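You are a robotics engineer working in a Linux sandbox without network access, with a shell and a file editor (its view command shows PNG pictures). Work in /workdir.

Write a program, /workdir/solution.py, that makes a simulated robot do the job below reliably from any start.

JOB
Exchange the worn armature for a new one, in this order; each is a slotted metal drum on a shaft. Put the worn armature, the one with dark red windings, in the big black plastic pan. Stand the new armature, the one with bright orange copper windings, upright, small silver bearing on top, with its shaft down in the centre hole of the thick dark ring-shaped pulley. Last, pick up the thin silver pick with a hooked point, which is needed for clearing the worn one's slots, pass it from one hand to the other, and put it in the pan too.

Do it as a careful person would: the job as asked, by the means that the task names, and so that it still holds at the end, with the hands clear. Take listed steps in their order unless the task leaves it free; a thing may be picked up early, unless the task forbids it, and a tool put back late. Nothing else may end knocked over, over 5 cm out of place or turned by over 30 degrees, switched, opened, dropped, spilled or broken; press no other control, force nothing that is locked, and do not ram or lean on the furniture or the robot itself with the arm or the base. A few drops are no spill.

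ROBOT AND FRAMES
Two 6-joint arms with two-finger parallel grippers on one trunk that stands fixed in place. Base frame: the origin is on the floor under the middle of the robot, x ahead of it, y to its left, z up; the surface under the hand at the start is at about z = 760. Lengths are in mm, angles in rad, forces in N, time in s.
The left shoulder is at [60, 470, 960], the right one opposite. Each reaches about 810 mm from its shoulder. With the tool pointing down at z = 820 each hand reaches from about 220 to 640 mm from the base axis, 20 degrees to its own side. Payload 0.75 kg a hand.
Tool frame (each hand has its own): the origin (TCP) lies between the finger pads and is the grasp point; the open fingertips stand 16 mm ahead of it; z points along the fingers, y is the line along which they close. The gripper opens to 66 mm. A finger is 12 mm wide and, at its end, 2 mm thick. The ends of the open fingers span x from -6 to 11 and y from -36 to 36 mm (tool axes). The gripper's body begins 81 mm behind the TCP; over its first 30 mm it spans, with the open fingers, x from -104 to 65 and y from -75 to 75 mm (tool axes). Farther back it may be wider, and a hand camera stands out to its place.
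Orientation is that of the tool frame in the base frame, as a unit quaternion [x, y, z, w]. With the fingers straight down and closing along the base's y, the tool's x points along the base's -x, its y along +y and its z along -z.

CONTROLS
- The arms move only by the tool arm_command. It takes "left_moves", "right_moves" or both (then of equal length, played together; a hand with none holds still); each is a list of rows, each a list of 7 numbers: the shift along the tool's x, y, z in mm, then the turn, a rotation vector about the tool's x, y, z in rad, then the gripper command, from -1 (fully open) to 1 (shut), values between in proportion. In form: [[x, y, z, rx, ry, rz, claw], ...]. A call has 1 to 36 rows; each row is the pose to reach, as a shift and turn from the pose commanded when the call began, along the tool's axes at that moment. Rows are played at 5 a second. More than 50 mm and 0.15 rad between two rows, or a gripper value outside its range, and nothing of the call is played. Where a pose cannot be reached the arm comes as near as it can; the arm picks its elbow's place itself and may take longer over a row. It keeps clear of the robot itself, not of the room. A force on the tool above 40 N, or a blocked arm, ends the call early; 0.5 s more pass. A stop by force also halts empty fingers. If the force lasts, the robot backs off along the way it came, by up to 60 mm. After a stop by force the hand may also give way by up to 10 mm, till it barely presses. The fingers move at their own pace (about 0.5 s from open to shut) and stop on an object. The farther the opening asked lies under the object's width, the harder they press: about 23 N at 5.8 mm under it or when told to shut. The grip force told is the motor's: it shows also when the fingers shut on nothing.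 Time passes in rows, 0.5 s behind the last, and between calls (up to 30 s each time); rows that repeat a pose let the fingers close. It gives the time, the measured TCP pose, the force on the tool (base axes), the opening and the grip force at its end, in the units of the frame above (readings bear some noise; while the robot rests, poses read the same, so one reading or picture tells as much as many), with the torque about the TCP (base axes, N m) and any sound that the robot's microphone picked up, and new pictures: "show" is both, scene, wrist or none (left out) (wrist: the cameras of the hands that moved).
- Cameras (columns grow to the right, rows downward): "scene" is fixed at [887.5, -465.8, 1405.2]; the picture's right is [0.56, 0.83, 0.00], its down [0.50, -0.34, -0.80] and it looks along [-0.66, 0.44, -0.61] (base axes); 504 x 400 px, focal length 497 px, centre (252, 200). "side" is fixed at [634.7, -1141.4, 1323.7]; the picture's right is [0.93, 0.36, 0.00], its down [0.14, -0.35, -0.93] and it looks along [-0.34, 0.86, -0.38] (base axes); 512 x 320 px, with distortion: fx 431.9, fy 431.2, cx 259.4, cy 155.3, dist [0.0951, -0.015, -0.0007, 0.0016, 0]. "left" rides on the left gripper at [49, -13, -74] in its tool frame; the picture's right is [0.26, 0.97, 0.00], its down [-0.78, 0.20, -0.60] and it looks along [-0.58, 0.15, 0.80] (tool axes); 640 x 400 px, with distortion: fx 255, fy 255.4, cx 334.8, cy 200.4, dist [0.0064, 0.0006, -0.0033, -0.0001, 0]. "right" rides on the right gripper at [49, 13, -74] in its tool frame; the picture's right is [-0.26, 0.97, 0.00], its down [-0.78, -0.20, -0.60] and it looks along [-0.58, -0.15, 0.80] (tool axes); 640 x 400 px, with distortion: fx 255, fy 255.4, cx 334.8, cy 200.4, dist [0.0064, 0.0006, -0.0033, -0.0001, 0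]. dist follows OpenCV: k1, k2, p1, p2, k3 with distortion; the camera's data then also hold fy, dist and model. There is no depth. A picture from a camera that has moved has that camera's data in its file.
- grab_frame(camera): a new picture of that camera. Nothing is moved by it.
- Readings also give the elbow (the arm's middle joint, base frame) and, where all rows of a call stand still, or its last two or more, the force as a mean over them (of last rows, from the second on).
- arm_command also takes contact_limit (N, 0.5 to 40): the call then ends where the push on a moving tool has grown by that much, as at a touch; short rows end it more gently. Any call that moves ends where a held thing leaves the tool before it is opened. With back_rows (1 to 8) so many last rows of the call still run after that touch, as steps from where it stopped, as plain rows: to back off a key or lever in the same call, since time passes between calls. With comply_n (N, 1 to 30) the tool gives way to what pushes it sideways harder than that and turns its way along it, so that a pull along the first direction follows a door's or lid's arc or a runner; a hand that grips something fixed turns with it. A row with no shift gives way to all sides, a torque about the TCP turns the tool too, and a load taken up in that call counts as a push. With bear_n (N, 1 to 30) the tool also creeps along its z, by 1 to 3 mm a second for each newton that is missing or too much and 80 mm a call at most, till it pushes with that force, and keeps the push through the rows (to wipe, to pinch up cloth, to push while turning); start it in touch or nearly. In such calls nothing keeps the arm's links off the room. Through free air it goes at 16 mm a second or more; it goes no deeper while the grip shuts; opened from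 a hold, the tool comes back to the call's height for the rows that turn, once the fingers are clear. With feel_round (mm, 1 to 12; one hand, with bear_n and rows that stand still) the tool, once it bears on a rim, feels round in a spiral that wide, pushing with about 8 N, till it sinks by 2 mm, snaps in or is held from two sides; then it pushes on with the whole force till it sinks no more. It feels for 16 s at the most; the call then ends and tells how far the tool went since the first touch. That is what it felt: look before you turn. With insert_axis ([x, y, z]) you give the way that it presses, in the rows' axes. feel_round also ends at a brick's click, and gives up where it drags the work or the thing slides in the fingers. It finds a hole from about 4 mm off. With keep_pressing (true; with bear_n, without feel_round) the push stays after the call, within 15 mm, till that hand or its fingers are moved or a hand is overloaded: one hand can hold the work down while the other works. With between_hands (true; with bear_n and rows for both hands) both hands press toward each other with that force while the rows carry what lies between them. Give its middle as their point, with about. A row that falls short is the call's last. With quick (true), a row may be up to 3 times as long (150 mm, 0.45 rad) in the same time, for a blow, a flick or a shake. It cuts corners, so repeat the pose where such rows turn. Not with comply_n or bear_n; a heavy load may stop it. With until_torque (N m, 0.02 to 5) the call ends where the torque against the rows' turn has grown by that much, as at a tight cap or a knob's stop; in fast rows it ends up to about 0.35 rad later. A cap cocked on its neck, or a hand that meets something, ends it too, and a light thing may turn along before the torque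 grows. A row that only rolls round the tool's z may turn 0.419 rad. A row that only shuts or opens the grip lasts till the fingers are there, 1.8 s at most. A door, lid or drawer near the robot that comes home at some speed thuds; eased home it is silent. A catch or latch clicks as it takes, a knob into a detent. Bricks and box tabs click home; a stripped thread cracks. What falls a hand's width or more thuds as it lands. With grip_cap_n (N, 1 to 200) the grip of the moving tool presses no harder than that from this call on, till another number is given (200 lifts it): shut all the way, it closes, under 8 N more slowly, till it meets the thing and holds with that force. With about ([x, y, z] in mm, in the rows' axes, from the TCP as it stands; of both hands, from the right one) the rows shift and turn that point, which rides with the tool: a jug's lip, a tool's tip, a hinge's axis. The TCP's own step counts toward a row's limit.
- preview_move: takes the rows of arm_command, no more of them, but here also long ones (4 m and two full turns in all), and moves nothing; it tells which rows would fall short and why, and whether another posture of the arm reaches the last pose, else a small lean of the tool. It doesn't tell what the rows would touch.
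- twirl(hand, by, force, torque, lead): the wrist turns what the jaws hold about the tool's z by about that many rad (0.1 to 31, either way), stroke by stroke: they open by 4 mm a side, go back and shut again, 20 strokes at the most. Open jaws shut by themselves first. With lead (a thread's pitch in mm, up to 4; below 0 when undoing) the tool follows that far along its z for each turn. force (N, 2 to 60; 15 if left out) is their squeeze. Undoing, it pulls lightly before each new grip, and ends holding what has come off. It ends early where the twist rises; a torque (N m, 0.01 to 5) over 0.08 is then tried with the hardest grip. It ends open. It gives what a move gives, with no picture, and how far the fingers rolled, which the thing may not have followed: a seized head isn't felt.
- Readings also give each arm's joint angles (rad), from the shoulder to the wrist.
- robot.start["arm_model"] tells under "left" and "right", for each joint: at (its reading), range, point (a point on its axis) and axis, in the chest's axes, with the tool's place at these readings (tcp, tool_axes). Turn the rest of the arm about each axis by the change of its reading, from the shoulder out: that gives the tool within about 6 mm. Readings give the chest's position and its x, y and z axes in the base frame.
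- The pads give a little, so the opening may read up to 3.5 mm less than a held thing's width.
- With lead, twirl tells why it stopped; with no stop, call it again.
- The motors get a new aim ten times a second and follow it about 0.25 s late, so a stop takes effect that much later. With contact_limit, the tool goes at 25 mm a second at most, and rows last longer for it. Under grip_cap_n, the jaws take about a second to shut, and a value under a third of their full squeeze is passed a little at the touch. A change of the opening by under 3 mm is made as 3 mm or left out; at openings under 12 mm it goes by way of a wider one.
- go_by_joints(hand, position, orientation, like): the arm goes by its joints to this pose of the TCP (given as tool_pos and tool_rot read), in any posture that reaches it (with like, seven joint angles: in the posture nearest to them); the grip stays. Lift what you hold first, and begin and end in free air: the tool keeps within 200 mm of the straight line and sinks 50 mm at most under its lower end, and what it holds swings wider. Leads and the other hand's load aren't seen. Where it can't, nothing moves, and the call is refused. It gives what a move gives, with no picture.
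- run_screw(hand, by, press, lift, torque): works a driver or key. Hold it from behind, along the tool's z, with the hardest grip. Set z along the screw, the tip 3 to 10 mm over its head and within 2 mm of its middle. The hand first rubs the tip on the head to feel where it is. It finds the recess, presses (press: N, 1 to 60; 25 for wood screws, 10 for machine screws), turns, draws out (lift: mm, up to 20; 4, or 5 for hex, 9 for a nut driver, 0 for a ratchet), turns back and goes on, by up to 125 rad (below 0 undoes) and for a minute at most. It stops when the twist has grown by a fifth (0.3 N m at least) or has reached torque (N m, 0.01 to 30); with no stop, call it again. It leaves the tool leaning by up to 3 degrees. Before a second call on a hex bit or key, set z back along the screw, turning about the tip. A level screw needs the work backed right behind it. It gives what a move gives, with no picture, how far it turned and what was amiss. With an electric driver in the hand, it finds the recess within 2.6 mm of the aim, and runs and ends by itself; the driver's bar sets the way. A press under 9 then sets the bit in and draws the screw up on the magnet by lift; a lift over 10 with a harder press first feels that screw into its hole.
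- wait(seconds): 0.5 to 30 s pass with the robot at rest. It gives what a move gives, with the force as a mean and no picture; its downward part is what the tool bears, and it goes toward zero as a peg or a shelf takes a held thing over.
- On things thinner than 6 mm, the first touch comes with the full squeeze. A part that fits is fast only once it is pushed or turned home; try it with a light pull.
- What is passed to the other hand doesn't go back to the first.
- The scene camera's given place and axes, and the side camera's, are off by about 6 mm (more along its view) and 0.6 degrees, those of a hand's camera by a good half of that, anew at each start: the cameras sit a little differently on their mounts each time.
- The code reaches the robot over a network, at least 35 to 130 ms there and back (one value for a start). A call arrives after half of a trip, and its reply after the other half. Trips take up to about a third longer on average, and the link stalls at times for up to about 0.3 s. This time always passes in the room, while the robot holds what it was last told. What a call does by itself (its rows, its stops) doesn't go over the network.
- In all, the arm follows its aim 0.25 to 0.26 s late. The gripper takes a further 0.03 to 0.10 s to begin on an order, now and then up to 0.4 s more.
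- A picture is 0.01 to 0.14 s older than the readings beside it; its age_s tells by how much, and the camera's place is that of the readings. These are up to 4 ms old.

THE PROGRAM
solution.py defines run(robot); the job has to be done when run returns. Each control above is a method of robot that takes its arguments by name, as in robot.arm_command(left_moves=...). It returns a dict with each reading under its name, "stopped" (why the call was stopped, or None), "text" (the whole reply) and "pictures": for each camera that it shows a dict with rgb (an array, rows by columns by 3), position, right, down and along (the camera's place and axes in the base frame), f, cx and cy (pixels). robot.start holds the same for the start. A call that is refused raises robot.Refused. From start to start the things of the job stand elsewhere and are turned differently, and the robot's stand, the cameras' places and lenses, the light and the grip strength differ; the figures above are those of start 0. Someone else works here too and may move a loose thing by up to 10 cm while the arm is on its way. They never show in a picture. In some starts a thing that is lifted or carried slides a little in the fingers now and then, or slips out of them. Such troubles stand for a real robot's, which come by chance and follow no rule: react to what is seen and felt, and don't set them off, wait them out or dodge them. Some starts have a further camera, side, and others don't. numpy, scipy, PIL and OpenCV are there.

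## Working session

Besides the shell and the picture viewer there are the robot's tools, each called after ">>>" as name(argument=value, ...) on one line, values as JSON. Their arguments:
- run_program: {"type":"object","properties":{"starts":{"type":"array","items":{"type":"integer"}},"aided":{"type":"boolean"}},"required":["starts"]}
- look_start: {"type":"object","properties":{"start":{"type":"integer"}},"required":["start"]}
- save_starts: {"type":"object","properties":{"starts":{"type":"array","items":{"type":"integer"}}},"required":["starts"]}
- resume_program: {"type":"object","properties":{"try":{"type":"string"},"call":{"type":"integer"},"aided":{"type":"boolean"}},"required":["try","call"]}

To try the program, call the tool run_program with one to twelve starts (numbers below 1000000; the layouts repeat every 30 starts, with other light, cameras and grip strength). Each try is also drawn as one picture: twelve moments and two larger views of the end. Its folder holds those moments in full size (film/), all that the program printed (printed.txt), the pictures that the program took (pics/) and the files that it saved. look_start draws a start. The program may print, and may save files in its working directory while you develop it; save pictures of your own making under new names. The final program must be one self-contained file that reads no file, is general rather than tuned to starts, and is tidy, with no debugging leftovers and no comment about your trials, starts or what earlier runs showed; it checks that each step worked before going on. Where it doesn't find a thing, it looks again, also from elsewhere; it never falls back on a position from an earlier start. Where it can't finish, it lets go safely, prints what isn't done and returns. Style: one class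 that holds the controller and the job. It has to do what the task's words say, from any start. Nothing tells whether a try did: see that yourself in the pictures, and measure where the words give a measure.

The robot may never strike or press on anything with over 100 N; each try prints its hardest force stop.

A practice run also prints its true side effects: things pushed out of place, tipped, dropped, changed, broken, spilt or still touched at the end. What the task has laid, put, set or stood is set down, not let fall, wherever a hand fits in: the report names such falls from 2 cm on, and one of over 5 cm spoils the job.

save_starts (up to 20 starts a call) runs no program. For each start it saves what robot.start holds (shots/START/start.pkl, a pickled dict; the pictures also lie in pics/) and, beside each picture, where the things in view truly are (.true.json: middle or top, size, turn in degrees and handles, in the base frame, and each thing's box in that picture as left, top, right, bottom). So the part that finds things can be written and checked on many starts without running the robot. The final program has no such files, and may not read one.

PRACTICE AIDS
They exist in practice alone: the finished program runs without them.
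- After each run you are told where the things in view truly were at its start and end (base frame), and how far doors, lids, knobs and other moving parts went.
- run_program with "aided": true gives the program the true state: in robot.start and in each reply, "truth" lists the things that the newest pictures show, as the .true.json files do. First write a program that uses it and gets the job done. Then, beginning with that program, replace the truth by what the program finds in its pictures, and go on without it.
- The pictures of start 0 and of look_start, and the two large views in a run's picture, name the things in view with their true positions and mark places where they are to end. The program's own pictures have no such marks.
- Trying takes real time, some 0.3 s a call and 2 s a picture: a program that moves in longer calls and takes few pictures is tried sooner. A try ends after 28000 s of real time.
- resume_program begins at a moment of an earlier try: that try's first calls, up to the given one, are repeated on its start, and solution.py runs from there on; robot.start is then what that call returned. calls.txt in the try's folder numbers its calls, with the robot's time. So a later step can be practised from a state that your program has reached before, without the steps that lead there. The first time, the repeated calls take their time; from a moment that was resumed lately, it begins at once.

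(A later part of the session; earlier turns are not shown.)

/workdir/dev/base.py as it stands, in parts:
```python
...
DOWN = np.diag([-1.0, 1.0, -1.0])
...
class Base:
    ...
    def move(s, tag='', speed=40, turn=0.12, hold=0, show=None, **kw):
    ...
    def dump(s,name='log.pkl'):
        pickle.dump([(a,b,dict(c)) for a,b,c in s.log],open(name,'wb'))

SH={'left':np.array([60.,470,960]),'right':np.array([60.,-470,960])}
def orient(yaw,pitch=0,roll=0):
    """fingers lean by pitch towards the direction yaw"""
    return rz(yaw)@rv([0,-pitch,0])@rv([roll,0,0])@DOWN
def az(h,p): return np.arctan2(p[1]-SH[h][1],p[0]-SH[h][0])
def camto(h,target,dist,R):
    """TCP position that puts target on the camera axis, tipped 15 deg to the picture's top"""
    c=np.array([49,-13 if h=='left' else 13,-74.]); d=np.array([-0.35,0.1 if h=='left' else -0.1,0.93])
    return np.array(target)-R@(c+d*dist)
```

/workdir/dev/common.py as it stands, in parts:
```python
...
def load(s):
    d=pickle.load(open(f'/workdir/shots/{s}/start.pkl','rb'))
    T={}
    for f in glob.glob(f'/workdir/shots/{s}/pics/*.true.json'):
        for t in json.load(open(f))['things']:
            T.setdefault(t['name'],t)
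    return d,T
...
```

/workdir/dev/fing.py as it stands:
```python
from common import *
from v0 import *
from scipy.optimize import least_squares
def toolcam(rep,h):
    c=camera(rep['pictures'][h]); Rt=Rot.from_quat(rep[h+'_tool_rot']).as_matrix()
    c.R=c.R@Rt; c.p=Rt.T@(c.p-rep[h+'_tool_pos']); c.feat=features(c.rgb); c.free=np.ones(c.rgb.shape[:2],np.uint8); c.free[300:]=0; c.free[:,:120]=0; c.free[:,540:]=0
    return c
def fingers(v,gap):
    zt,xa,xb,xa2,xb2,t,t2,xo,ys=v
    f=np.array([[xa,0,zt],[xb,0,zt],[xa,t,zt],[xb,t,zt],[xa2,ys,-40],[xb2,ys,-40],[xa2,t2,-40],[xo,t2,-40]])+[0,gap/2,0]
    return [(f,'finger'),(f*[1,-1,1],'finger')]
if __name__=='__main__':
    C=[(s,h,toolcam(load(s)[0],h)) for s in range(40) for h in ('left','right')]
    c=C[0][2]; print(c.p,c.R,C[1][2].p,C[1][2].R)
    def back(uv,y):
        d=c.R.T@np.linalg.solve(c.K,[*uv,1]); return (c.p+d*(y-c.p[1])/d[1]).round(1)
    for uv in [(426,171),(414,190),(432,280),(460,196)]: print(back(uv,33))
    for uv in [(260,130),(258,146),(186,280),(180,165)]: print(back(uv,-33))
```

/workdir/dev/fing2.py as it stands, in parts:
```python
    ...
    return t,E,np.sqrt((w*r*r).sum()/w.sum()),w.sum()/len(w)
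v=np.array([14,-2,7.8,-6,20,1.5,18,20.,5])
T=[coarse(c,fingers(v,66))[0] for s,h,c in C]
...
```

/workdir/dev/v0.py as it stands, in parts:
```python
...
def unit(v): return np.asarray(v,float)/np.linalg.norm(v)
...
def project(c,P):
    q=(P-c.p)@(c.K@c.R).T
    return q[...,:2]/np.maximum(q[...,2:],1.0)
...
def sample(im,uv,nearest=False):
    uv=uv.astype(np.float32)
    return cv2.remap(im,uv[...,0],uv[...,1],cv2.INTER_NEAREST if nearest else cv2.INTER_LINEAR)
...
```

View /workdir/view/a.png

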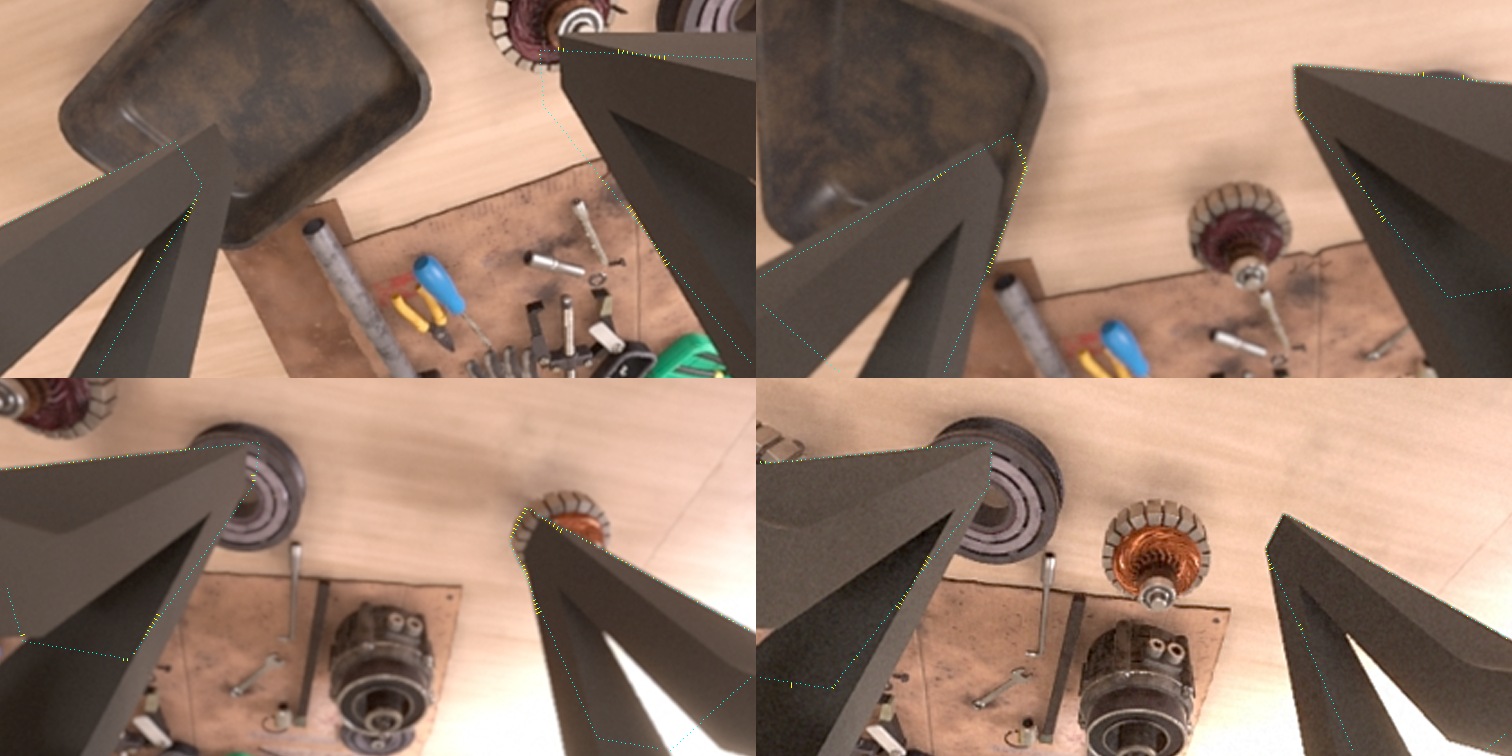

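```bash
cd /workdir/dev; cat > fing3.py <<'E'
from fing import *
L=pickle.load(open('../runs/003_start0/log.pkl','rb'))
np.set_printoptions(suppress=True,precision=2)
tip={'left':np.array([4.2,4.7,16.15]),'right':np.array([8.67,-1.26,7.8])}
N={0:[],1:[]}
for tag,_,r in L:
  if tag in('claw-1.0','claw0.0'):
    for h in tip:
        c=toolcam(r,h); g=r[h+'_finger_gap']/2; Y=np.ascontiguousarray(c.feat[...,0])
        for sg in (-1,1):
            for k,dx in ((0,-4.9),(1,4.9)):
                P=tip[h]+[dx,sg*g,0]; u=project(c,P); best=None
                for a in np.radians(np.arange(0,360,0.25)):
                    d=np.array([np.cos(a),np.sin(a)]); n=np.array([-d[1],d[0]])*sg*(1 if k==0 else -1)
                    if k==0 and d[1]<0.7 or k==1 and d[0]*sg<0.7: continue
                    for o in np.arange(-2,2.1,0.5):
                        x=u+n*o+d*np.arange(8,80,2.)[:,None]; s=np.clip(sample(Y,(x+n*1.2)[None])-sample(Y,(x-n*1.2)[None]),-.3,.3).mean()
                        if best is None or s>best[0]: best=(s,a,o,x[0],x[-1])
                r0,r1=[c.R.T@np.linalg.solve(c.K,[*x,1]) for x in best[3:]]; n=unit(np.cross(r0,r1))*[1,sg,1]
                print(tag,h,sg,k,round(best[0],2),np.degrees(best[1]).round(1),best[2],n)
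                if best[0]>0.2: N[k].append(n)
for k in N:
    u,s,vt=np.linalg.svd(np.array(N[k])); print(k,s,vt[-1]/-vt[-1][2]*56,np.array(N[k])@vt[-1]*57)
E
python3 fing3.py
```

```text
claw0.0 left -1 0 0.3 107.5 -1.0 [0.08 1.   0.05]
claw0.0 left -1 1 0.3 165.8 2.0 [0.81 0.46 0.36]
claw0.0 left 1 0 0.26 84.0 0.0 [-0.44 -0.89  0.09]
claw0.0 left 1 1 0.3 43.0 -1.0 [-0.86 -0.45 -0.22]
claw0.0 right -1 0 0.3 97.5 1.0 [ 0.46  0.89 -0.08]
claw0.0 right -1 1 0.3 147.5 2.0 [0.92 0.29 0.27]
claw0.0 right 1 0 0.29 71.0 -1.5 [-0.12 -0.99 -0.04]
claw0.0 right 1 1 0.27 8.5 0.5 [-0.86 -0.37 -0.35]
claw-1.0 left -1 0 0.3 115.2 -1.0 [ 0.28  0.96 -0.01]
claw-1.0 left -1 1 0.3 172.2 2.0 [0.87 0.36 0.32]
claw-1.0 left 1 0 0.3 75.0 2.0 [-0.6  -0.79  0.1 ]
claw-1.0 left 1 1 0.3 25.8 -2.0 [-0.93 -0.19 -0.32]
claw-1.0 right -1 0 0.29 102.0 1.5 [ 0.58  0.81 -0.14]
claw-1.0 right -1 1 0.3 149.5 2.0 [0.94 0.25 0.24]
claw-1.0 right 1 0 0.29 63.8 -1.0 [-0.31 -0.95  0.04]
claw-1.0 right 1 1 0.3 21.8 0.0 [-0.8  -0.57 -0.21]
0 [2.77 0.58 0.04] [-17.25   3.89 -56.  ] [-0.29 -0.93 -0.17  0.26 -0.26  1.84  1.13 -0.71]
1 [2.8  0.35 0.16] [ 18.48   0.05 -56.  ] [ 4.98  3.44 -1.61 -3.83  1.81 -0.76 -3.57  2.83]
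```

```bash
cd /workdir/dev; sed -i 's/v=np.array(\[14,-2,7.8,-6,20,1.5,18,20.,5\])/v=np.array([14,-2,7.8,-19,22,1.5,18,20.,4])/' fing2.py; python3 fing2.py
```

```text
[ 14.   -2.    7.8 -19.   22.    1.5  18.   20.    4. ] mean [ 2.07 -1.72 -4.28] sd [3.12 2.79 5.28] rms 0.412 [0.29 0.49 0.62]
[ 14.    -2.     7.41 -19.87  22.     1.71  18.61  19.88   4.48] mean [ 2.09 -1.7  -3.98] sd [3.13 2.75 5.2 ] rms 0.354 [0.33 0.52 0.66]
[ 14.    -2.     7.23 -20.25  22.     1.79  19.38  19.69   4.67] mean [ 2.12 -1.66 -3.92] sd [3.14 2.74 5.18] rms 0.342 [0.35 0.53 0.66]
[ 14.    -2.     7.13 -20.42  22.     1.85  20.18  19.47   4.75] mean [ 2.56 -1.78 -4.  ] sd [3.18 2.73 5.11] rms 0.326 [0.43 0.53 0.68]
[ 14.    -2.     7.05 -20.56  22.     1.94  20.8   19.29   4.82] mean [ 2.57 -1.77 -3.93] sd [3.19 2.73 5.1 ] rms 0.314 [0.43 0.53 0.68]
[ 14.    -2.     7.09 -20.59  22.     1.81  21.47  19.12   4.84] mean [ 2.56 -1.78 -4.04] sd [3.19 2.72 5.12] rms 0.31 [0.42 0.54 0.69]
[ 14.    -2.     7.11 -20.61  22.     1.71  21.92  19.     4.85] mean [ 2.56 -1.63 -3.85] sd [3.31 2.67 5.31] rms 0.303 [0.44 0.55 0.7 ]
[ 14.    -2.     7.13 -20.61  22.03   1.71  22.46  18.86   4.85] mean [ 2.55 -1.63 -3.88] sd [3.31 2.67 5.32] rms 0.292 [0.42 0.56 0.7 ]
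[ 14.    -2.     7.19 -20.58  22.06   1.6   22.93  18.76   4.84] mean [ 2.54 -1.64 -3.91] sd [3.31 2.67 5.31] rms 0.287 [0.42 0.56 0.7 ]
[ 14.    -2.     7.18 -20.64  22.06   1.67  23.31  18.65   4.87] mean [ 2.54 -1.64 -3.93] sd [3.31 2.67 5.32] rms 0.277 [0.43 0.56 0.7 ]
[[3.6, 2.1, -4.2], [5.4, -1.2, -4.3], [7.6, -1.5, -8.4], [1.6, 1.2, -1.2], [9.0, -1.5, -8.5], [4.3, -0.0, -2.8], [10.0, -4.5, -10.4], [6.6, -3.9, -14.1], [4.5, -2.7, -4.0], [-8.1, -3.5, 6.2], [2.6, -3.6, 0.0], [4.6, 0.4, 0.0]]
79 [ 2.51636917 -1.54553419 -2.8988579 ] [3.28667406 2.67936891 5.31722075] [ 2.94147518 -2.87601615 -4.45699917] [ 2.10189081 -0.24831427 -1.37967016]
```

View /workdir/view/a.png

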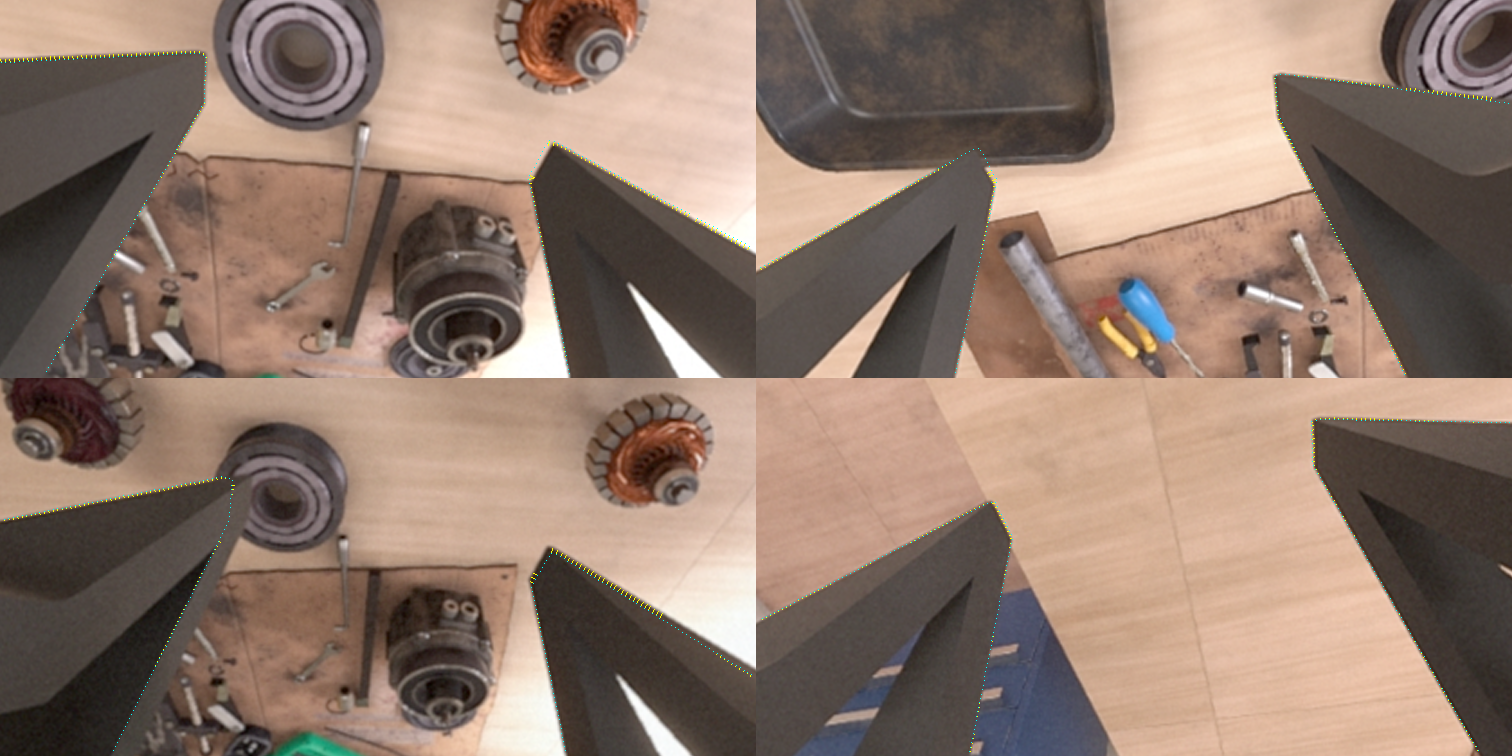

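```bash
cd /workdir; cat > dev/exp3.py <<'E'
def run(robot):
    b=Base(robot)
    T=b.truth
    na=np.array(T['new armature']['centre']); wa=np.array(T['armature']['centre']); pu=np.array(T['pulley']['centre']); pan=np.array(T['drain pan']['centre'])
    rng=np.random.default_rng(int(na[0]))
    b.move('up',left=([330,b.cmd['left'][0][1],1050],DOWN,-1),right=([330,b.cmd['right'][0][1],1050],DOWN,-1))
    b.move('out',left=([330,620,1000],orient(0.5),-1),right=([330,-720,1000],orient(-0.6),-1))
    for c in (-1,-0.3,0.35):
        b.move('claw',left=([330,620,900],orient(0.5),c),right=([330,-720,900],orient(-0.6),c),hold=2,show='wrist')
    b.move('out',left=([330,620,1020],orient(0),-1),right=([330,-720,1020],orient(0),-1))
    for h,o in (('left',(pu+na)/2),('right',(pu+wa)/2)):
        for k in range(9):
            tgt=o+[rng.uniform(-20,20),rng.uniform(-50,50),0]; tgt[2]=800
            for _ in range(100):
                R=orient(az(h,tgt)*rng.uniform(0,1)+rng.uniform(-.7,.7),rng.uniform(-0.15,0.45),rng.uniform(-.2,.2))
                p=camto(h,tgt,rng.uniform(280,380),R)
                if np.linalg.norm(p-R[:,2]*200-SH[h])<570 and p[2]>985: break
            else: continue
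            b.move('view',show='wrist',hold=1,**{h:(p,R,-1)})
        for d in ([0,0,-3],[0,0,-3],[0,0,-3],[0,0,3],[0,0,3],[0,0,3],[0,0,3],[0,0,3],[0,0,3],[2,0,0],[2,0,0],[2,0,0],[0,2,0],[0,2,0],[0,2,0],[-2,0,0],[-2,0,0],[-2,0,0],[0,-2,0],[0,-2,0],[0,-2,0],[0,0,0]):
            b.move('step',hold=1,**{h:(b.cmd[h][0]+d,None,-1)})
        b.move('out',**{h:([330,620 if h=='left' else -720,1020],orient(0),-1)})
    b.dump()
E
cat dev/base.py dev/exp3.py > solution.py
```

```text
(no output)
```

>>> run_program(starts=[1,3,4,7,14], aided=true)

```text
start 1: the program ran to its end; ended at 100 s after 70 calls; force stops 0; side effects: none; picture: runs/005_start1/film.png
truly, at the start (base frame, mm): armature middle [423.0, -33.0, 815.0], turned 0.0 degrees; drain pan middle [287.0, -233.0, 789.0], turned -100.0 degrees; new armature middle [357.0, 238.0, 815.0], turned -99.0 degrees; pulley bore top [420.0, 100.0, 763.0], turned -90.0 degrees; hook pick middle [295.0, -32.0, 764.0], turned -128.0 degrees; new armature bearing middle [357.0, 238.0, 859.0], turned to -0.0 degrees (shut 0.0, open 360.0); pulley middle [420.0, 100.0, 778.0], turned -90.0 degrees; pulley bearing middle [420.0, 100.0, 781.0], turned to -0.0 degrees (shut 0.0, open 360.0); compressor shaft middle [576.0, 254.0, 878.0], turned to -0.0 degrees (shut 0.0, open 360.0); armature bearing middle [423.0, -33.0, 859.0], turned to -0.0 degrees (shut 0.0, open 360.0); slot wedge middle [413.0, 0.0, 814.0], turned 0.0 degrees; slot wedge middle [423.0, 1.0, 814.0], turned 0.0 degrees; scorched slot wedge middle [395.0, -53.0, 829.0], turned 0.0 degrees; slot wedge middle [403.0, -5.0, 814.0], turned 0.0 degrees; scorched slot wedge middle [390.0, -22.0, 829.0], turned 0.0 degrees; slot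 wedge middle [395.0, -13.0, 814.0], turned 0.0 degrees
truly, at the end (base frame, mm): armature middle [423.0, -33.0, 815.0], turned 0.0 degrees; drain pan middle [287.0, -233.0, 789.0], turned -100.0 degrees; new armature middle [357.0, 238.0, 815.0], turned -99.0 degrees; pulley bore top [420.0, 100.0, 763.0], turned -90.0 degrees; hook pick middle [295.0, -32.0, 764.0], turned -128.0 degrees; new armature bearing middle [357.0, 238.0, 859.0], turned to -0.0 degrees (shut 0.0, open 360.0)
truly, parts that move: new armature bearing turns from 0 (shut) to 360 (open) degrees: -0 at the start, -0 to -0 on the way, -0 at the end; pulley bearing turns from 0 (shut) to 360 (open) degrees: -0 at the start, -0 to -0 on the way, -0 at the end; compressor shaft turns from 0 (shut) to 360 (open) degrees: -0 at the start, -0 to -0 on the way, -0 at the end; armature bearing turns from 0 (shut) to 360 (open) degrees: -0 at the start, -0 to -0 on the way, -0 at the end
p right t 77.8 cmd [288.7 -29.7 992.4] err [-0.5  1.5 -9.7] [-1.2   0.01 -0.14] F [2.2, 9.2, -0.6] gap 65.9 0.1 None
step right t 78.8 cmd [288.7 -29.7 995.4] err [ -1.1   0.1 -12.8] [-1.63  0.25 -0.21] F [1.3, 3.3, -6.2] gap 65.9 0.1 None
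step right t 79.8 cmd [288.7 -29.7 998.4] err [ -0.7  -1.2 -16. ] [-2.07  0.34 -0.05] F [-1.8, -2.3, -9.9] gap 65.9 0.0 None
step right t 80.9 cmd [ 288.7  -29.7 1001.4] err [ -0.6  -0.7 -15.9] [-2.05  0.34 -0.16] F [-0.7, -1.4, -9.9] gap 65.9 0.1 None
step right t 81.9 cmd [ 288.7  -29.7 1004.4] err [ -0.4  -0.9 -16.5] [-2.13  0.32 -0.29] F [-0.8, -2.1, -10.3] gap 65.9 0.0 None
step right t 82.9 cmd [ 288.7  -29.7 1007.4] err [ -0.5  -0.7 -17.3] [-2.13  0.32 -0.29] F [-0.6, -1.4, -9.9] gap 65.9 0.2 None
step right t 83.9 cmd [ 290.7  -29.7 1007.4] err [ -0.7  -0.2 -15.3] [-1.9   0.27 -0.14] F [-1.3, -2.6, -9.9] gap 65.9 0.0 None
step right t 84.9 cmd [ 292.7  -29.7 1007.4] err [ -1.5  -0.5 -14.2] [-1.8   0.31 -0.12] F [-2.2, -3.9, -9.7] gap 65.9 0.1 None
step right t 86.0 cmd [ 294.7  -29.7 1007.4] err [ -1.7  -0.2 -12.2] [-1.54  0.25 -0.05] F [-2.8, -5.1, -8.6] gap 65.9 0.1 None
step right t 87.0 cmd [ 294.7  -27.7 1007.4] err [ -1.3  -1.4 -10.7] [-1.38  0.19 -0.14] F [-3.1, -7.2, -9.6] gap 65.9 0.0 None
step right t 88.0 cmd [ 294.7  -25.7 1007.4] err [-0.4 -2.  -6.8] [-1.07  0.05 -0.22] F [-4.0, -9.4, -8.2] gap 65.9 0.0 None
step right t 89.0 cmd [ 294.7  -23.7 1007.4] err [ 0.1 -2.6 -3.1] [-0.73 -0.19 -0.31] F [-5.0, -13.2, -7.4] gap 65.9 0.0 None
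step right t 90.0 cmd [ 292.7  -23.7 1007.4] err [ 0.1 -1.3 -2.7] [-0.64 -0.18 -0.14] F [-2.8, -7.3, -3.6] gap 65.9 0.1 None
step right t 91.1 cmd [ 290.7  -23.7 1007.4] err [ 0.8 -0.3 -2.7] [-0.62 -0.15 -0.29] F [0.5, -0.7, -1.0] gap 65.9 0.0 None
step right t 92.1 cmd [ 288.7  -23.7 1007.4] err [ 0.6  0.5 -2.7] [-0.5  -0.25 -0.13] F [1.2, 1.6, -0.2] gap 65.9 0.2 None
step right t 93.1 cmd [ 288.7  -25.7 1007.4] err [ 0.1  1.3 -4.6] [-0.9  -0.12 -0.22] F [6.0, 13.8, 3.9] gap 65.9 0.0 None
step right t 94.1 cmd [ 288.7  -27.7 1007.4] err [-0.4  2.1 -6.6] [-1.07  0.05 -0.22] F [5.7, 17.2, 4.1] gap 65.9 0.0 None
step right t 95.2 cmd [ 288.7  -29.7 1007.4] err [-0.7  2.2 -9.2] [-1.38  0.19 -0.14] F [6.2, 18.7, 4.0] gap 65.9 0.0 None
step right t 96.2 cmd [ 288.7  -29.7 1007.4] err [-0.7  2.  -9.3] [-1.38  0.19 -0.14] F [5.8, 16.0, 3.5] gap 65.9 0.1 None
out right t 100.4 cmd [ 330. -720. 1020.] err [ 0.6  4.9 -5.1] [ 1.15 -0.34 -0.11] F [-10.8, 10.7, -8.0] gap 65.9 0.1 None

start 3: the program ran to its end; ended at 98 s after 70 calls; force stops 0; side effects: none; picture: runs/005_start3/film.png
truly, at the start (base frame, mm): armature middle [503.0, -97.0, 815.0], turned 54.0 degrees; drain pan middle [408.0, -324.0, 789.0], turned 149.0 degrees; new armature middle [366.0, 290.0, 815.0], turned -51.0 degrees; pulley bore top [470.0, 50.0, 763.0], turned -90.0 degrees; hook pick middle [318.0, 79.0, 764.0], turned -71.0 degrees; armature bearing middle [503.0, -97.0, 859.0], turned to -0.0 degrees (shut 0.0, open 360.0); scorched slot wedge middle [475.0, -117.0, 829.0], turned 54.0 degrees; new armature bearing middle [366.0, 290.0, 859.0], turned to -0.0 degrees (shut 0.0, open 360.0); scorched slot wedge middle [503.0, -132.0, 829.0], turned 54.0 degrees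; pulley middle [470.0, 50.0, 778.0], turned -90.0 degrees; pulley bearing middle [470.0, 50.0, 781.0], turned to -0.0 degrees (shut 0.0, open 360.0); compressor shaft middle [626.0, 204.0, 878.0], turned to -0.0 degrees (shut 0.0, open 360.0); socket wrench middle [584.0, 100.0, 768.0], turned 4.0 degrees; compressor middle [630.0, 211.0, 820.0], turned -90.0 degrees; screwdriver middle [720.0, -201.0, 778.0], turned 17.0 degrees; extension bar middle [664.0, -56.0, 770.0], turned -164.0 degrees
truly, at the end (base frame, mm): armature middle [503.0, -97.0, 815.0], turned 54.0 degrees; drain pan middle [408.0, -324.0, 789.0], turned 149.0 degrees; new armature middle [366.0, 290.0, 815.0], turned -51.0 degrees; pulley bore top [470.0, 50.0, 763.0], turned -90.0 degrees; hook pick middle [318.0, 79.0, 764.0], turned -71.0 degrees; new armature bearing middle [366.0, 290.0, 859.0], turned to -0.0 degrees (shut 0.0, open 360.0)
truly, parts that move: armature bearing turns from 0 (shut) to 360 (open) degrees: -0 at the start, -0 to -0 on the way, -0 at the end; new armature bearing turns from 0 (shut) to 360 (open) degrees: -0 at the start, -0 to -0 on the way, -0 at the end; pulley bearing turns from 0 (shut) to 360 (open) degrees: -0 at the start, -0 to -0 on the way, -0 at the end; compressor shaft turns from 0 (shut) to 360 (open) degrees: -0 at the start, -0 to -0 on the way, -0 at the end
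 -92.3 1055.7] err [-0.7 -0.6  0.1] [-0.03  0.01 -0.02] F [-13.2, -16.2, -10.4] gap 65.9 0.1 None
step right t 76.8 cmd [ 398.1  -92.3 1058.7] err [-1.2 -1.2  1.3] [ 0.13 -0.03 -0.11] F [-14.4, -18.1, -11.7] gap 65.9 0.1 None
step right t 77.8 cmd [ 398.1  -92.3 1061.7] err [-0.9 -0.4  2.5] [ 0.25 -0.23 -0.1 ] F [-15.4, -19.3, -12.3] gap 65.9 0.0 None
step right t 78.8 cmd [ 398.1  -92.3 1064.7] err [-0.3 -0.1  2.7] [ 0.29 -0.07 -0.09] F [-13.7, -17.5, -10.3] gap 65.9 0.1 None
step right t 79.8 cmd [ 398.1  -92.3 1067.7] err [-0.5 -0.5  2.7] [ 0.29 -0.07 -0.09] F [-16.0, -19.1, -12.5] gap 65.9 0.1 None
step right t 80.8 cmd [ 398.1  -92.3 1070.7] err [-0.5 -0.1  2. ] [ 0.2  -0.13 -0.2 ] F [-12.6, -14.4, -9.8] gap 65.9 0.0 None
step right t 81.8 cmd [ 400.1  -92.3 1070.7] err [-1.8  0.6  3.4] [ 0.19 -0.13 -0.1 ] F [-17.0, -19.3, -12.9] gap 65.9 0.0 None
step right t 82.8 cmd [ 402.1  -92.3 1070.7] err [-1.9 -0.3  3.7] [ 0.25 -0.23 -0.1 ] F [-16.3, -19.6, -13.2] gap 65.9 0.0 None
step right t 83.8 cmd [ 404.1  -92.3 1070.7] err [-2.2 -0.4  4.2] [ 0.25 -0.23 -0.1 ] F [-18.5, -19.4, -12.4] gap 65.9 0.1 None
step right t 84.8 cmd [ 404.1  -90.3 1070.7] err [-0.8 -1.   3.2] [ 0.09 -0.19 -0.11] F [-16.2, -20.5, -13.4] gap 65.9 0.0 None
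step right t 85.8 cmd [ 404.1  -88.3 1070.7] err [-0.2 -1.1  3.6] [ 0.25 -0.23 -0.1 ] F [-16.4, -21.4, -13.6] gap 65.9 0.1 None
step right t 86.9 cmd [ 404.1  -86.3 1070.7] err [-0.6 -1.4  4. ] [ 0.28 -0.07  0.01] F [-16.3, -21.3, -13.3] gap 65.9 0.1 None
step right t 87.9 cmd [ 402.1  -86.3 1070.7] err [-0.1 -0.   3.8] [ 0.28 -0.07  0.01] F [-4.9, -6.5, -2.9] gap 65.9 0.1 None
step right t 88.9 cmd [ 400.1  -86.3 1070.7] err [0.  0.5 1. ] [-0.09  0.11 -0.02] F [8.8, 10.6, 9.4] gap 65.9 0.2 None
step right t 89.9 cmd [ 398.1  -86.3 1070.7] err [ 1.   0.8 -3.3] [-0.43  0.45  0.05] F [12.3, 14.1, 10.2] gap 65.9 0.1 None
step right t 90.9 cmd [ 398.1  -88.3 1070.7] err [ 0.4  2.2 -7.2] [-0.81  0.63  0.18] F [15.4, 19.8, 10.6] gap 65.9 0.0 None
step right t 91.9 cmd [ 398.1  -90.3 1070.7] err [ 0.3  3.9 -9.8] [-0.99  0.92  0.17] F [17.1, 21.9, 10.5] gap 65.9 0.0 None
step right t 92.9 cmd [ 398.1  -92.3 1070.7] err [  0.1   4.4 -12.9] [-1.29  1.01 -0.01] F [19.0, 24.6, 11.2] gap 65.9 0.1 None
step right t 93.9 cmd [ 398.1  -92.3 1070.7] err [  0.1   4.3 -12.8] [-1.29  1.01 -0.01] F [17.1, 22.4, 9.7] gap 65.9 0.0 None
out right t 97.7 cmd [ 330. -720. 1020.] err [ 0.2  3.  -5.3] [ 1.26 -0.46  0.11] F [-9.7, 8.9, -5.9] gap 65.9 0.1 None

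start 4: the program ran to its end; ended at 97 s after 70 calls; force stops 0; side effects: none; picture: runs/005_start4/film.png
truly, at the start (base frame, mm): armature middle [437.0, -55.0, 815.0], turned 2.0 degrees; drain pan middle [344.0, -217.0, 789.0], turned 16.0 degrees; new armature middle [361.0, 243.0, 815.0], turned 6.0 degrees; pulley bore top [420.0, 100.0, 763.0], turned -90.0 degrees; hook pick middle [250.0, 6.0, 764.0], turned -94.0 degrees; new armature bearing middle [361.0, 243.0, 859.0], turned to -0.0 degrees (shut 0.0, open 360.0); pulley middle [420.0, 100.0, 778.0], turned -90.0 degrees; pulley bearing middle [420.0, 100.0, 781.0], turned to -0.0 degrees (shut 0.0, open 360.0); armature bearing middle [437.0, -55.0, 859.0], turned to -0.0 degrees (shut 0.0, open 360.0); scorched slot wedge middle [410.0, -76.0, 829.0], turned 2.0 degrees; scorched slot wedge middle [404.0, -46.0, 829.0], turned 2.0 degrees; slot wedge middle [425.0, -23.0, 814.0], turned 2.0 degrees; slot wedge middle [416.0, -28.0, 814.0], turned 2.0 degrees; slot wedge middle [408.0, -36.0, 814.0], turned 2.0 degrees; compressor shaft middle [576.0, 254.0, 878.0], turned to -0.0 degrees (shut 0.0, open 360.0); socket wrench middle [534.0, 150.0, 768.0], turned 4.0 degrees
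truly, at the end (base frame, mm): armature middle [437.0, -55.0, 815.0], turned 2.0 degrees; drain pan middle [344.0, -217.0, 789.0], turned 16.0 degrees; new armature middle [361.0, 243.0, 815.0], turned 6.0 degrees; pulley bore top [420.0, 100.0, 763.0], turned -90.0 degrees; hook pick middle [250.0, 6.0, 764.0], turned -94.0 degrees; new armature bearing middle [361.0, 243.0, 859.0], turned to -0.0 degrees (shut 0.0, open 360.0)
truly, parts that move: new armature bearing turns from 0 (shut) to 360 (open) degrees: -0 at the start, -0 to -0 on the way, -0 at the end; pulley bearing turns from 0 (shut) to 360 (open) degrees: -0 at the start, -0 to -0 on the way, -0 at the end; armature bearing turns from 0 (shut) to 360 (open) degrees: -0 at the start, -0 to -0 on the way, -0 at the end; compressor shaft turns from 0 (shut) to 360 (open) degrees: -0 at the start, -0 to -0 on the way, -0 at the end
step right t 76.2 cmd [ 317.1  -90.6 1000.9] err [-0.   1.  -7.1] [-0.6   0.21 -0.07] F [4.4, 9.0, -1.4] gap 65.7 0.1 None
step right t 77.2 cmd [ 317.1  -90.6 1003.9] err [ -0.8  -0.6 -10.5] [-1.05  0.47 -0.15] F [-2.2, -2.7, -8.4] gap 65.7 0.1 None
step right t 78.1 cmd [ 317.1  -90.6 1006.9] err [ -1.2  -1.  -12.4] [-1.29  0.59 -0.06] F [-2.3, -3.4, -8.9] gap 65.7 0.1 None
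step right t 79.1 cmd [ 317.1  -90.6 1009.9] err [ -0.8  -0.4 -11.8] [-1.21  0.5  -0.16] F [-2.3, -2.0, -8.9] gap 65.7 0.1 None
step right t 80.1 cmd [ 317.1  -90.6 1012.9] err [ -1.   -0.7 -13.6] [-1.45  0.63 -0.14] F [-1.7, -0.6, -10.0] gap 65.7 0.0 None
step right t 81.0 cmd [ 317.1  -90.6 1015.9] err [ -1.3  -0.9 -14.9] [-1.45  0.63 -0.14] F [-1.3, -1.8, -9.8] gap 65.7 0.1 None
step right t 82.0 cmd [ 319.1  -90.6 1015.9] err [ -1.9  -0.6 -12.4] [-1.21  0.5  -0.16] F [-2.7, -1.5, -9.5] gap 65.7 0.0 None
step right t 83.0 cmd [ 321.1  -90.6 1015.9] err [ -2.7  -0.6 -10.4] [-1.05  0.47 -0.15] F [-3.0, -2.3, -7.5] gap 65.7 0.1 None
step right t 84.0 cmd [ 323.1  -90.6 1015.9] err [-1.6 -1.3 -8.5] [-0.83  0.35 -0.14] F [-4.2, -5.3, -7.3] gap 65.7 0.1 None
step right t 84.9 cmd [ 323.1  -88.6 1015.9] err [-1.2 -2.4 -6.6] [-0.69  0.15 -0.09] F [-5.1, -6.7, -8.8] gap 65.7 0.0 None
step right t 85.9 cmd [ 323.1  -86.6 1015.9] err [-0.5 -2.6 -1.8] [-0.32  0.   -0.07] F [-7.9, -11.2, -7.2] gap 65.7 0.1 None
step right t 86.9 cmd [ 323.1  -84.6 1015.9] err [-0.8 -2.3  1.1] [-0.01 -0.08  0.12] F [-7.8, -14.1, -6.0] gap 65.7 0.2 None
step right t 87.8 cmd [ 321.1  -84.6 1015.9] err [ 0.3 -1.7  1.3] [-0.09 -0.14  0.01] F [-2.8, -5.0, -1.7] gap 65.7 0.0 None
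step right t 88.8 cmd [ 319.1  -84.6 1015.9] err [ 0.4 -0.5  1.1] [ 0.02 -0.05 -0.13] F [2.9, 2.3, 2.8] gap 65.7 0.2 None
step right t 89.8 cmd [ 317.1  -84.6 1015.9] err [1.3 0.4 1. ] [ 0.02 -0.05 -0.13] F [2.7, 4.8, 3.0] gap 65.7 0.0 None
step right t 90.8 cmd [ 317.1  -86.6 1015.9] err [ 0.6  1.3 -1. ] [-0.13  0.13 -0.03] F [7.4, 9.7, 6.4] gap 65.7 0.1 None
step right t 91.7 cmd [ 317.1  -88.6 1015.9] err [ 0.1  2.1 -2.7] [-0.42  0.34 -0.03] F [7.1, 12.1, 4.9] gap 65.7 0.1 None
step right t 92.7 cmd [ 317.1  -90.6 1015.9] err [ 0.4  2.  -5.6] [-0.74  0.42 -0.12] F [8.7, 14.4, 5.1] gap 65.7 0.0 None
step right t 93.7 cmd [ 317.1  -90.6 1015.9] err [ 0.3  1.8 -5.7] [-0.8   0.51 -0.12] F [7.8, 14.3, 3.5] gap 65.7 0.0 None
out right t 97.4 cmd [ 330. -720. 1020.] err [-2.3  4.5 -6.5] [ 1.83 -0.23  0.46] F [-9.9, 10.0, -6.8] gap 65.7 0.0 None

start 7: the program ran to its end; ended at 99 s after 70 calls; force stops 0; side effects: none; picture: runs/005_start7/film.png
truly, at the start (base frame, mm): armature middle [382.0, -10.0, 815.0], turned -101.0 degrees; drain pan middle [342.0, -192.0, 789.0], turned 23.0 degrees; new armature middle [435.0, 275.0, 815.0], turned -32.0 degrees; pulley bore top [420.0, 100.0, 763.0], turned -90.0 degrees; hook pick middle [265.0, 29.0, 764.0], turned -166.0 degrees; armature bearing middle [382.0, -10.0, 859.0], turned to -0.0 degrees (shut 0.0, open 360.0); slot wedge middle [357.0, -34.0, 814.0], turned -101.0 degrees; slot wedge middle [351.0, -25.0, 814.0], turned -101.0 degrees; scorched slot wedge middle [367.0, 21.0, 829.0], turned -101.0 degrees; scorched slot wedge middle [399.0, 20.0, 829.0], turned -101.0 degrees; new armature bearing middle [435.0, 275.0, 859.0], turned to -0.0 degrees (shut 0.0, open 360.0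); pulley middle [420.0, 100.0, 778.0], turned -90.0 degrees; pulley bearing middle [420.0, 100.0, 781.0], turned to -0.0 degrees (shut 0.0, open 360.0); compressor shaft middle [576.0, 254.0, 878.0], turned to -0.0 degrees (shut 0.0, open 360.0); extension bar middle [614.0, -6.0, 770.0], turned -164.0 degrees; screwdriver middle [670.0, -151.0, 778.0], turned 17.0 degrees
truly, at the end (base frame, mm): armature middle [382.0, -10.0, 815.0], turned -101.0 degrees; drain pan middle [342.0, -192.0, 789.0], turned 23.0 degrees; new armature middle [435.0, 275.0, 815.0], turned -32.0 degrees; pulley bore top [420.0, 100.0, 763.0], turned -90.0 degrees; hook pick middle [265.0, 29.0, 764.0], turned -166.0 degrees; new armature bearing middle [435.0, 275.0, 859.0], turned to -0.0 degrees (shut 0.0, open 360.0)
truly, parts that move: armature bearing turns from 0 (shut) to 360 (open) degrees: -0 at the start, -0 to -0 on the way, -0 at the end; new armature bearing turns from 0 (shut) to 360 (open) degrees: -0 at the start, -0 to -0 on the way, -0 at the end; pulley bearing turns from 0 (shut) to 360 (open) degrees: -0 at the start, -0 to -0 on the way, -0 at the end; compressor shaft turns from 0 (shut) to 360 (open) degrees: -0 at the start, -0 to -0 on the way, -0 at the end
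None
step right t 76.1 cmd [ 265.7   13.9 1003.6] err [ 0.2 -0.3  3.9] [ 0.68 -0.35 -0.05] F [-0.5, -2.8, -0.2] gap 65.9 0.1 None
step right t 77.2 cmd [ 265.7   13.9 1006.6] err [-0.1 -1.5  1.6] [ 0.2  -0.22 -0.24] F [-5.7, -17.1, -6.0] gap 65.9 0.1 None
step right t 78.2 cmd [ 265.7   13.9 1009.6] err [-0.1 -1.6  1.5] [ 0.24 -0.32 -0.36] F [-4.9, -16.3, -7.5] gap 65.9 0.0 None
step right t 79.3 cmd [ 265.7   13.9 1012.6] err [-0.3 -1.4  1.5] [ 0.24 -0.32 -0.36] F [-6.7, -17.0, -6.8] gap 65.9 0.1 None
step right t 80.3 cmd [ 265.7   13.9 1015.6] err [-0.2 -1.3  1.6] [ 0.22 -0.33 -0.24] F [-5.7, -17.4, -7.1] gap 65.9 0.1 None
step right t 81.4 cmd [ 265.7   13.9 1018.6] err [-0.1 -1.   1.7] [ 0.22 -0.33 -0.24] F [-6.3, -18.1, -8.3] gap 65.9 0.1 None
step right t 82.4 cmd [ 267.7   13.9 1018.6] err [-0.9 -0.9  3.4] [ 0.35 -0.42 -0.13] F [-7.5, -18.9, -7.0] gap 65.9 0.1 None
step right t 83.5 cmd [ 269.7   13.9 1018.6] err [-2.1 -0.9  3.5] [ 0.35 -0.42 -0.13] F [-6.5, -17.6, -7.0] gap 65.9 0.0 None
step right t 84.5 cmd [ 271.7   13.9 1018.6] err [-1.9 -1.2  3.5] [ 0.35 -0.42 -0.13] F [-6.4, -18.6, -6.8] gap 65.9 0.1 None
step right t 85.5 cmd [ 271.7   15.9 1018.6] err [-1.2 -0.9  4.1] [ 0.39 -0.52 -0.24] F [-7.3, -19.4, -8.2] gap 65.9 0.0 None
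step right t 86.6 cmd [ 271.7   17.9 1018.6] err [-0.4 -0.9  3.7] [ 0.5  -0.49 -0.23] F [-7.1, -20.0, -7.6] gap 65.9 0.2 None
step right t 87.6 cmd [ 271.7   19.9 1018.6] err [ 0.2 -1.   4.5] [ 0.4  -0.51 -0.35] F [-7.4, -18.9, -6.1] gap 65.9 0.1 None
step right t 88.6 cmd [ 269.7   19.9 1018.6] err [ 0.5 -0.3  4.3] [ 0.48 -0.52  0.02] F [-1.7, -7.5, -0.7] gap 65.9 0.1 None
step right t 89.7 cmd [ 267.7   19.9 1018.6] err [1.4 0.1 4.1] [ 0.45 -0.41  0.03] F [1.6, 4.1, 5.1] gap 65.9 0.2 None
step right t 90.7 cmd [ 265.7   19.9 1018.6] err [ 1.7 -0.2  1.8] [ 0.19 -0.34 -0.02] F [3.2, 9.2, 6.7] gap 65.9 0.0 None
step right t 91.8 cmd [ 265.7   17.9 1018.6] err [ 1.3  0.6 -2.6] [-0.21 -0.21  0.05] F [5.6, 13.9, 6.2] gap 65.9 0.1 None
step right t 92.8 cmd [ 265.7   15.9 1018.6] err [ 0.7  1.5 -5.2] [-0.59 -0.07  0.02] F [6.0, 16.2, 5.0] gap 65.9 0.0 None
step right t 93.9 cmd [ 265.7   13.9 1018.6] err [  0.1   1.6 -10.2] [-1.13  0.15  0.09] F [7.2, 20.8, 5.7] gap 65.9 0.1 None
step right t 94.9 cmd [ 265.7   13.9 1018.6] err [  0.1   1.5 -10.1] [-1.13  0.15  0.09] F [6.5, 18.8, 3.9] gap 65.9 0.1 None
out right t 99.4 cmd [ 330. -720. 1020.] err [-0.6  3.7 -8. ] [ 1.6  -0.57 -0.11] F [-8.5, 8.9, -6.0] gap 65.9 0.0 None

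start 14: the program ran to its end; ended at 93 s after 70 calls; force stops 0; side effects: none; picture: runs/005_start14/film.png
truly, at the start (base frame, mm): armature middle [320.0, -9.0, 815.0], turned 175.0 degrees; drain pan middle [340.0, -237.0, 789.0], turned -100.0 degrees; new armature middle [317.0, 284.0, 815.0], turned 37.0 degrees; pulley bore top [420.0, 100.0, 763.0], turned -90.0 degrees; hook pick middle [253.0, 73.0, 764.0], turned -85.0 degrees; armature bearing middle [320.0, -9.0, 859.0], turned to -0.0 degrees (shut 0.0, open 360.0); scorched slot wedge middle [352.0, -22.0, 829.0], turned 175.0 degrees; slot wedge middle [307.0, -41.0, 814.0], turned 175.0 degrees; slot wedge middle [298.0, -35.0, 814.0], turned 175.0 degrees; scorched slot wedge middle [349.0, 9.0, 829.0], turned 175.0 degrees; slot wedge middle [323.0, 25.0, 814.0], turned 175.0 degrees; new armature bearing middle [317.0, 284.0, 859.0], turned to 0.0 degrees (shut 0.0, open 360.0); pulley middle [420.0, 100.0, 778.0], turned -90.0 degrees; pulley bearing middle [420.0, 100.0, 781.0], turned to -0.0 degrees (shut 0.0, open 360.0); compressor shaft middle [576.0, 254.0, 878.0], turned to -0.0 degrees (shut 0.0, open 360.0); extension bar middle [614.0, -6.0, 770.0], turned -164.0 degrees
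truly, at the end (base frame, mm): armature middle [320.0, -9.0, 815.0], turned 175.0 degrees; drain pan middle [340.0, -237.0, 789.0], turned -100.0 degrees; new armature middle [317.0, 284.0, 815.0], turned 37.0 degrees; pulley bore top [420.0, 100.0, 763.0], turned -90.0 degrees; hook pick middle [253.0, 73.0, 764.0], turned -85.0 degrees; new armature bearing middle [317.0, 284.0, 859.0], turned to 0.0 degrees (shut 0.0, open 360.0)
truly, parts that move: armature bearing turns from 0 (shut) to 360 (open) degrees: -0 at the start, -0 to -0 on the way, -0 at the end; new armature bearing turns from 0 (shut) to 360 (open) degrees: 0 at the start, 0 to 0 on the way, 0 at the end; pulley bearing turns from 0 (shut) to 360 (open) degrees: -0 at the start, -0 to -0 on the way, -0 at the end; compressor shaft turns from 0 (shut) to 360 (open) degrees: -0 at the start, -0 to -0 on the way, -0 at the end
tep right t 71.5 cmd [297.5  16.7 991.3] err [-0.8  0.6  3.6] [ 0.28 -0.71 -0.05] F [-5.4, -10.7, -3.1] gap 65.9 0.0 None
step right t 72.5 cmd [297.5  16.7 994.3] err [-1.  -0.2  2.5] [ 0.18 -0.5  -0.04] F [-12.5, -20.6, -8.5] gap 65.9 0.1 None
step right t 73.4 cmd [297.5  16.7 997.3] err [-0.8 -0.6  1.6] [ 0.03 -0.45 -0.04] F [-9.0, -17.8, -7.4] gap 65.9 0.0 None
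step right t 74.4 cmd [ 297.5   16.7 1000.3] err [-1.  -0.5  3. ] [ 0.19 -0.5  -0.14] F [-10.3, -22.6, -8.2] gap 65.9 0.0 None
step right t 75.3 cmd [ 297.5   16.7 1003.3] err [-0.8 -0.4  3.3] [ 0.24 -0.6  -0.15] F [-11.2, -23.0, -9.0] gap 65.9 0.0 None
step right t 76.3 cmd [ 297.5   16.7 1006.3] err [-0.9 -0.5  1.2] [ 0.19 -0.5  -0.14] F [-8.0, -19.1, -6.7] gap 65.9 0.1 None
step right t 77.2 cmd [ 299.5   16.7 1006.3] err [-2.3 -0.5  3.6] [ 0.23 -0.6  -0.04] F [-12.1, -23.1, -8.8] gap 65.9 0.0 None
step right t 78.2 cmd [ 301.5   16.7 1006.3] err [-2.2 -0.5  3.5] [ 0.23 -0.6  -0.04] F [-11.6, -24.1, -10.0] gap 65.9 0.0 None
step right t 79.2 cmd [ 303.5   16.7 1006.3] err [-2.1 -0.3  2.9] [ 0.23 -0.6  -0.04] F [-12.6, -23.9, -10.1] gap 65.9 0.1 None
step right t 80.1 cmd [ 303.5   18.7 1006.3] err [-1.5 -0.8  3.6] [ 0.23 -0.6  -0.04] F [-11.3, -24.0, -8.8] gap 65.9 0.1 None
step right t 81.1 cmd [ 303.5   20.7 1006.3] err [-0.7 -1.2  3.7] [ 0.23 -0.6  -0.04] F [-12.9, -25.0, -9.9] gap 65.9 0.1 None
step right t 82.0 cmd [ 303.5   22.7 1006.3] err [-0.2 -2.2  4. ] [ 0.23 -0.6  -0.04] F [-11.0, -25.4, -9.6] gap 65.9 0.1 None
step right t 83.0 cmd [ 301.5   22.7 1006.3] err [ 1.  -1.4  4.1] [ 0.22 -0.61  0.06] F [-8.3, -18.5, -5.9] gap 65.9 0.0 None
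step right t 84.0 cmd [ 299.5   22.7 1006.3] err [ 1.4 -0.6  4.1] [ 0.28 -0.45  0.07] F [-3.6, -9.4, -1.5] gap 65.9 0.1 None
step right t 84.9 cmd [ 297.5   22.7 1006.3] err [ 1.7 -0.   3.9] [ 0.29 -0.45 -0.03] F [5.1, 9.0, 6.2] gap 65.9 0.0 None
step right t 85.9 cmd [ 297.5   20.7 1006.3] err [ 0.7  0.3 -1.5] [-0.33 -0.24  0.06] F [-0.9, 0.2, -1.2] gap 65.9 0.1 None
step right t 86.8 cmd [ 297.5   18.7 1006.3] err [ 0.2  1.4 -4.7] [-0.73  0.08  0.06] F [8.3, 19.1, 7.7] gap 65.9 0.0 None
step right t 87.8 cmd [ 297.5   16.7 1006.3] err [-0.5  2.  -9.1] [-1.24  0.35  0.  ] F [9.9, 22.8, 6.9] gap 65.9 0.0 None
step right t 88.8 cmd [ 297.5   16.7 1006.3] err [-0.5  1.9 -9.1] [-1.24  0.35  0.  ] F [8.6, 21.7, 6.0] gap 65.9 0.1 None
out right t 93.1 cmd [ 330. -720. 1020.] err [-3.   2.9 -7.7] [ 1.6  -0.34  0.  ] F [-10.8, 9.8, -6.0] gap 65.9 0.1 None
```

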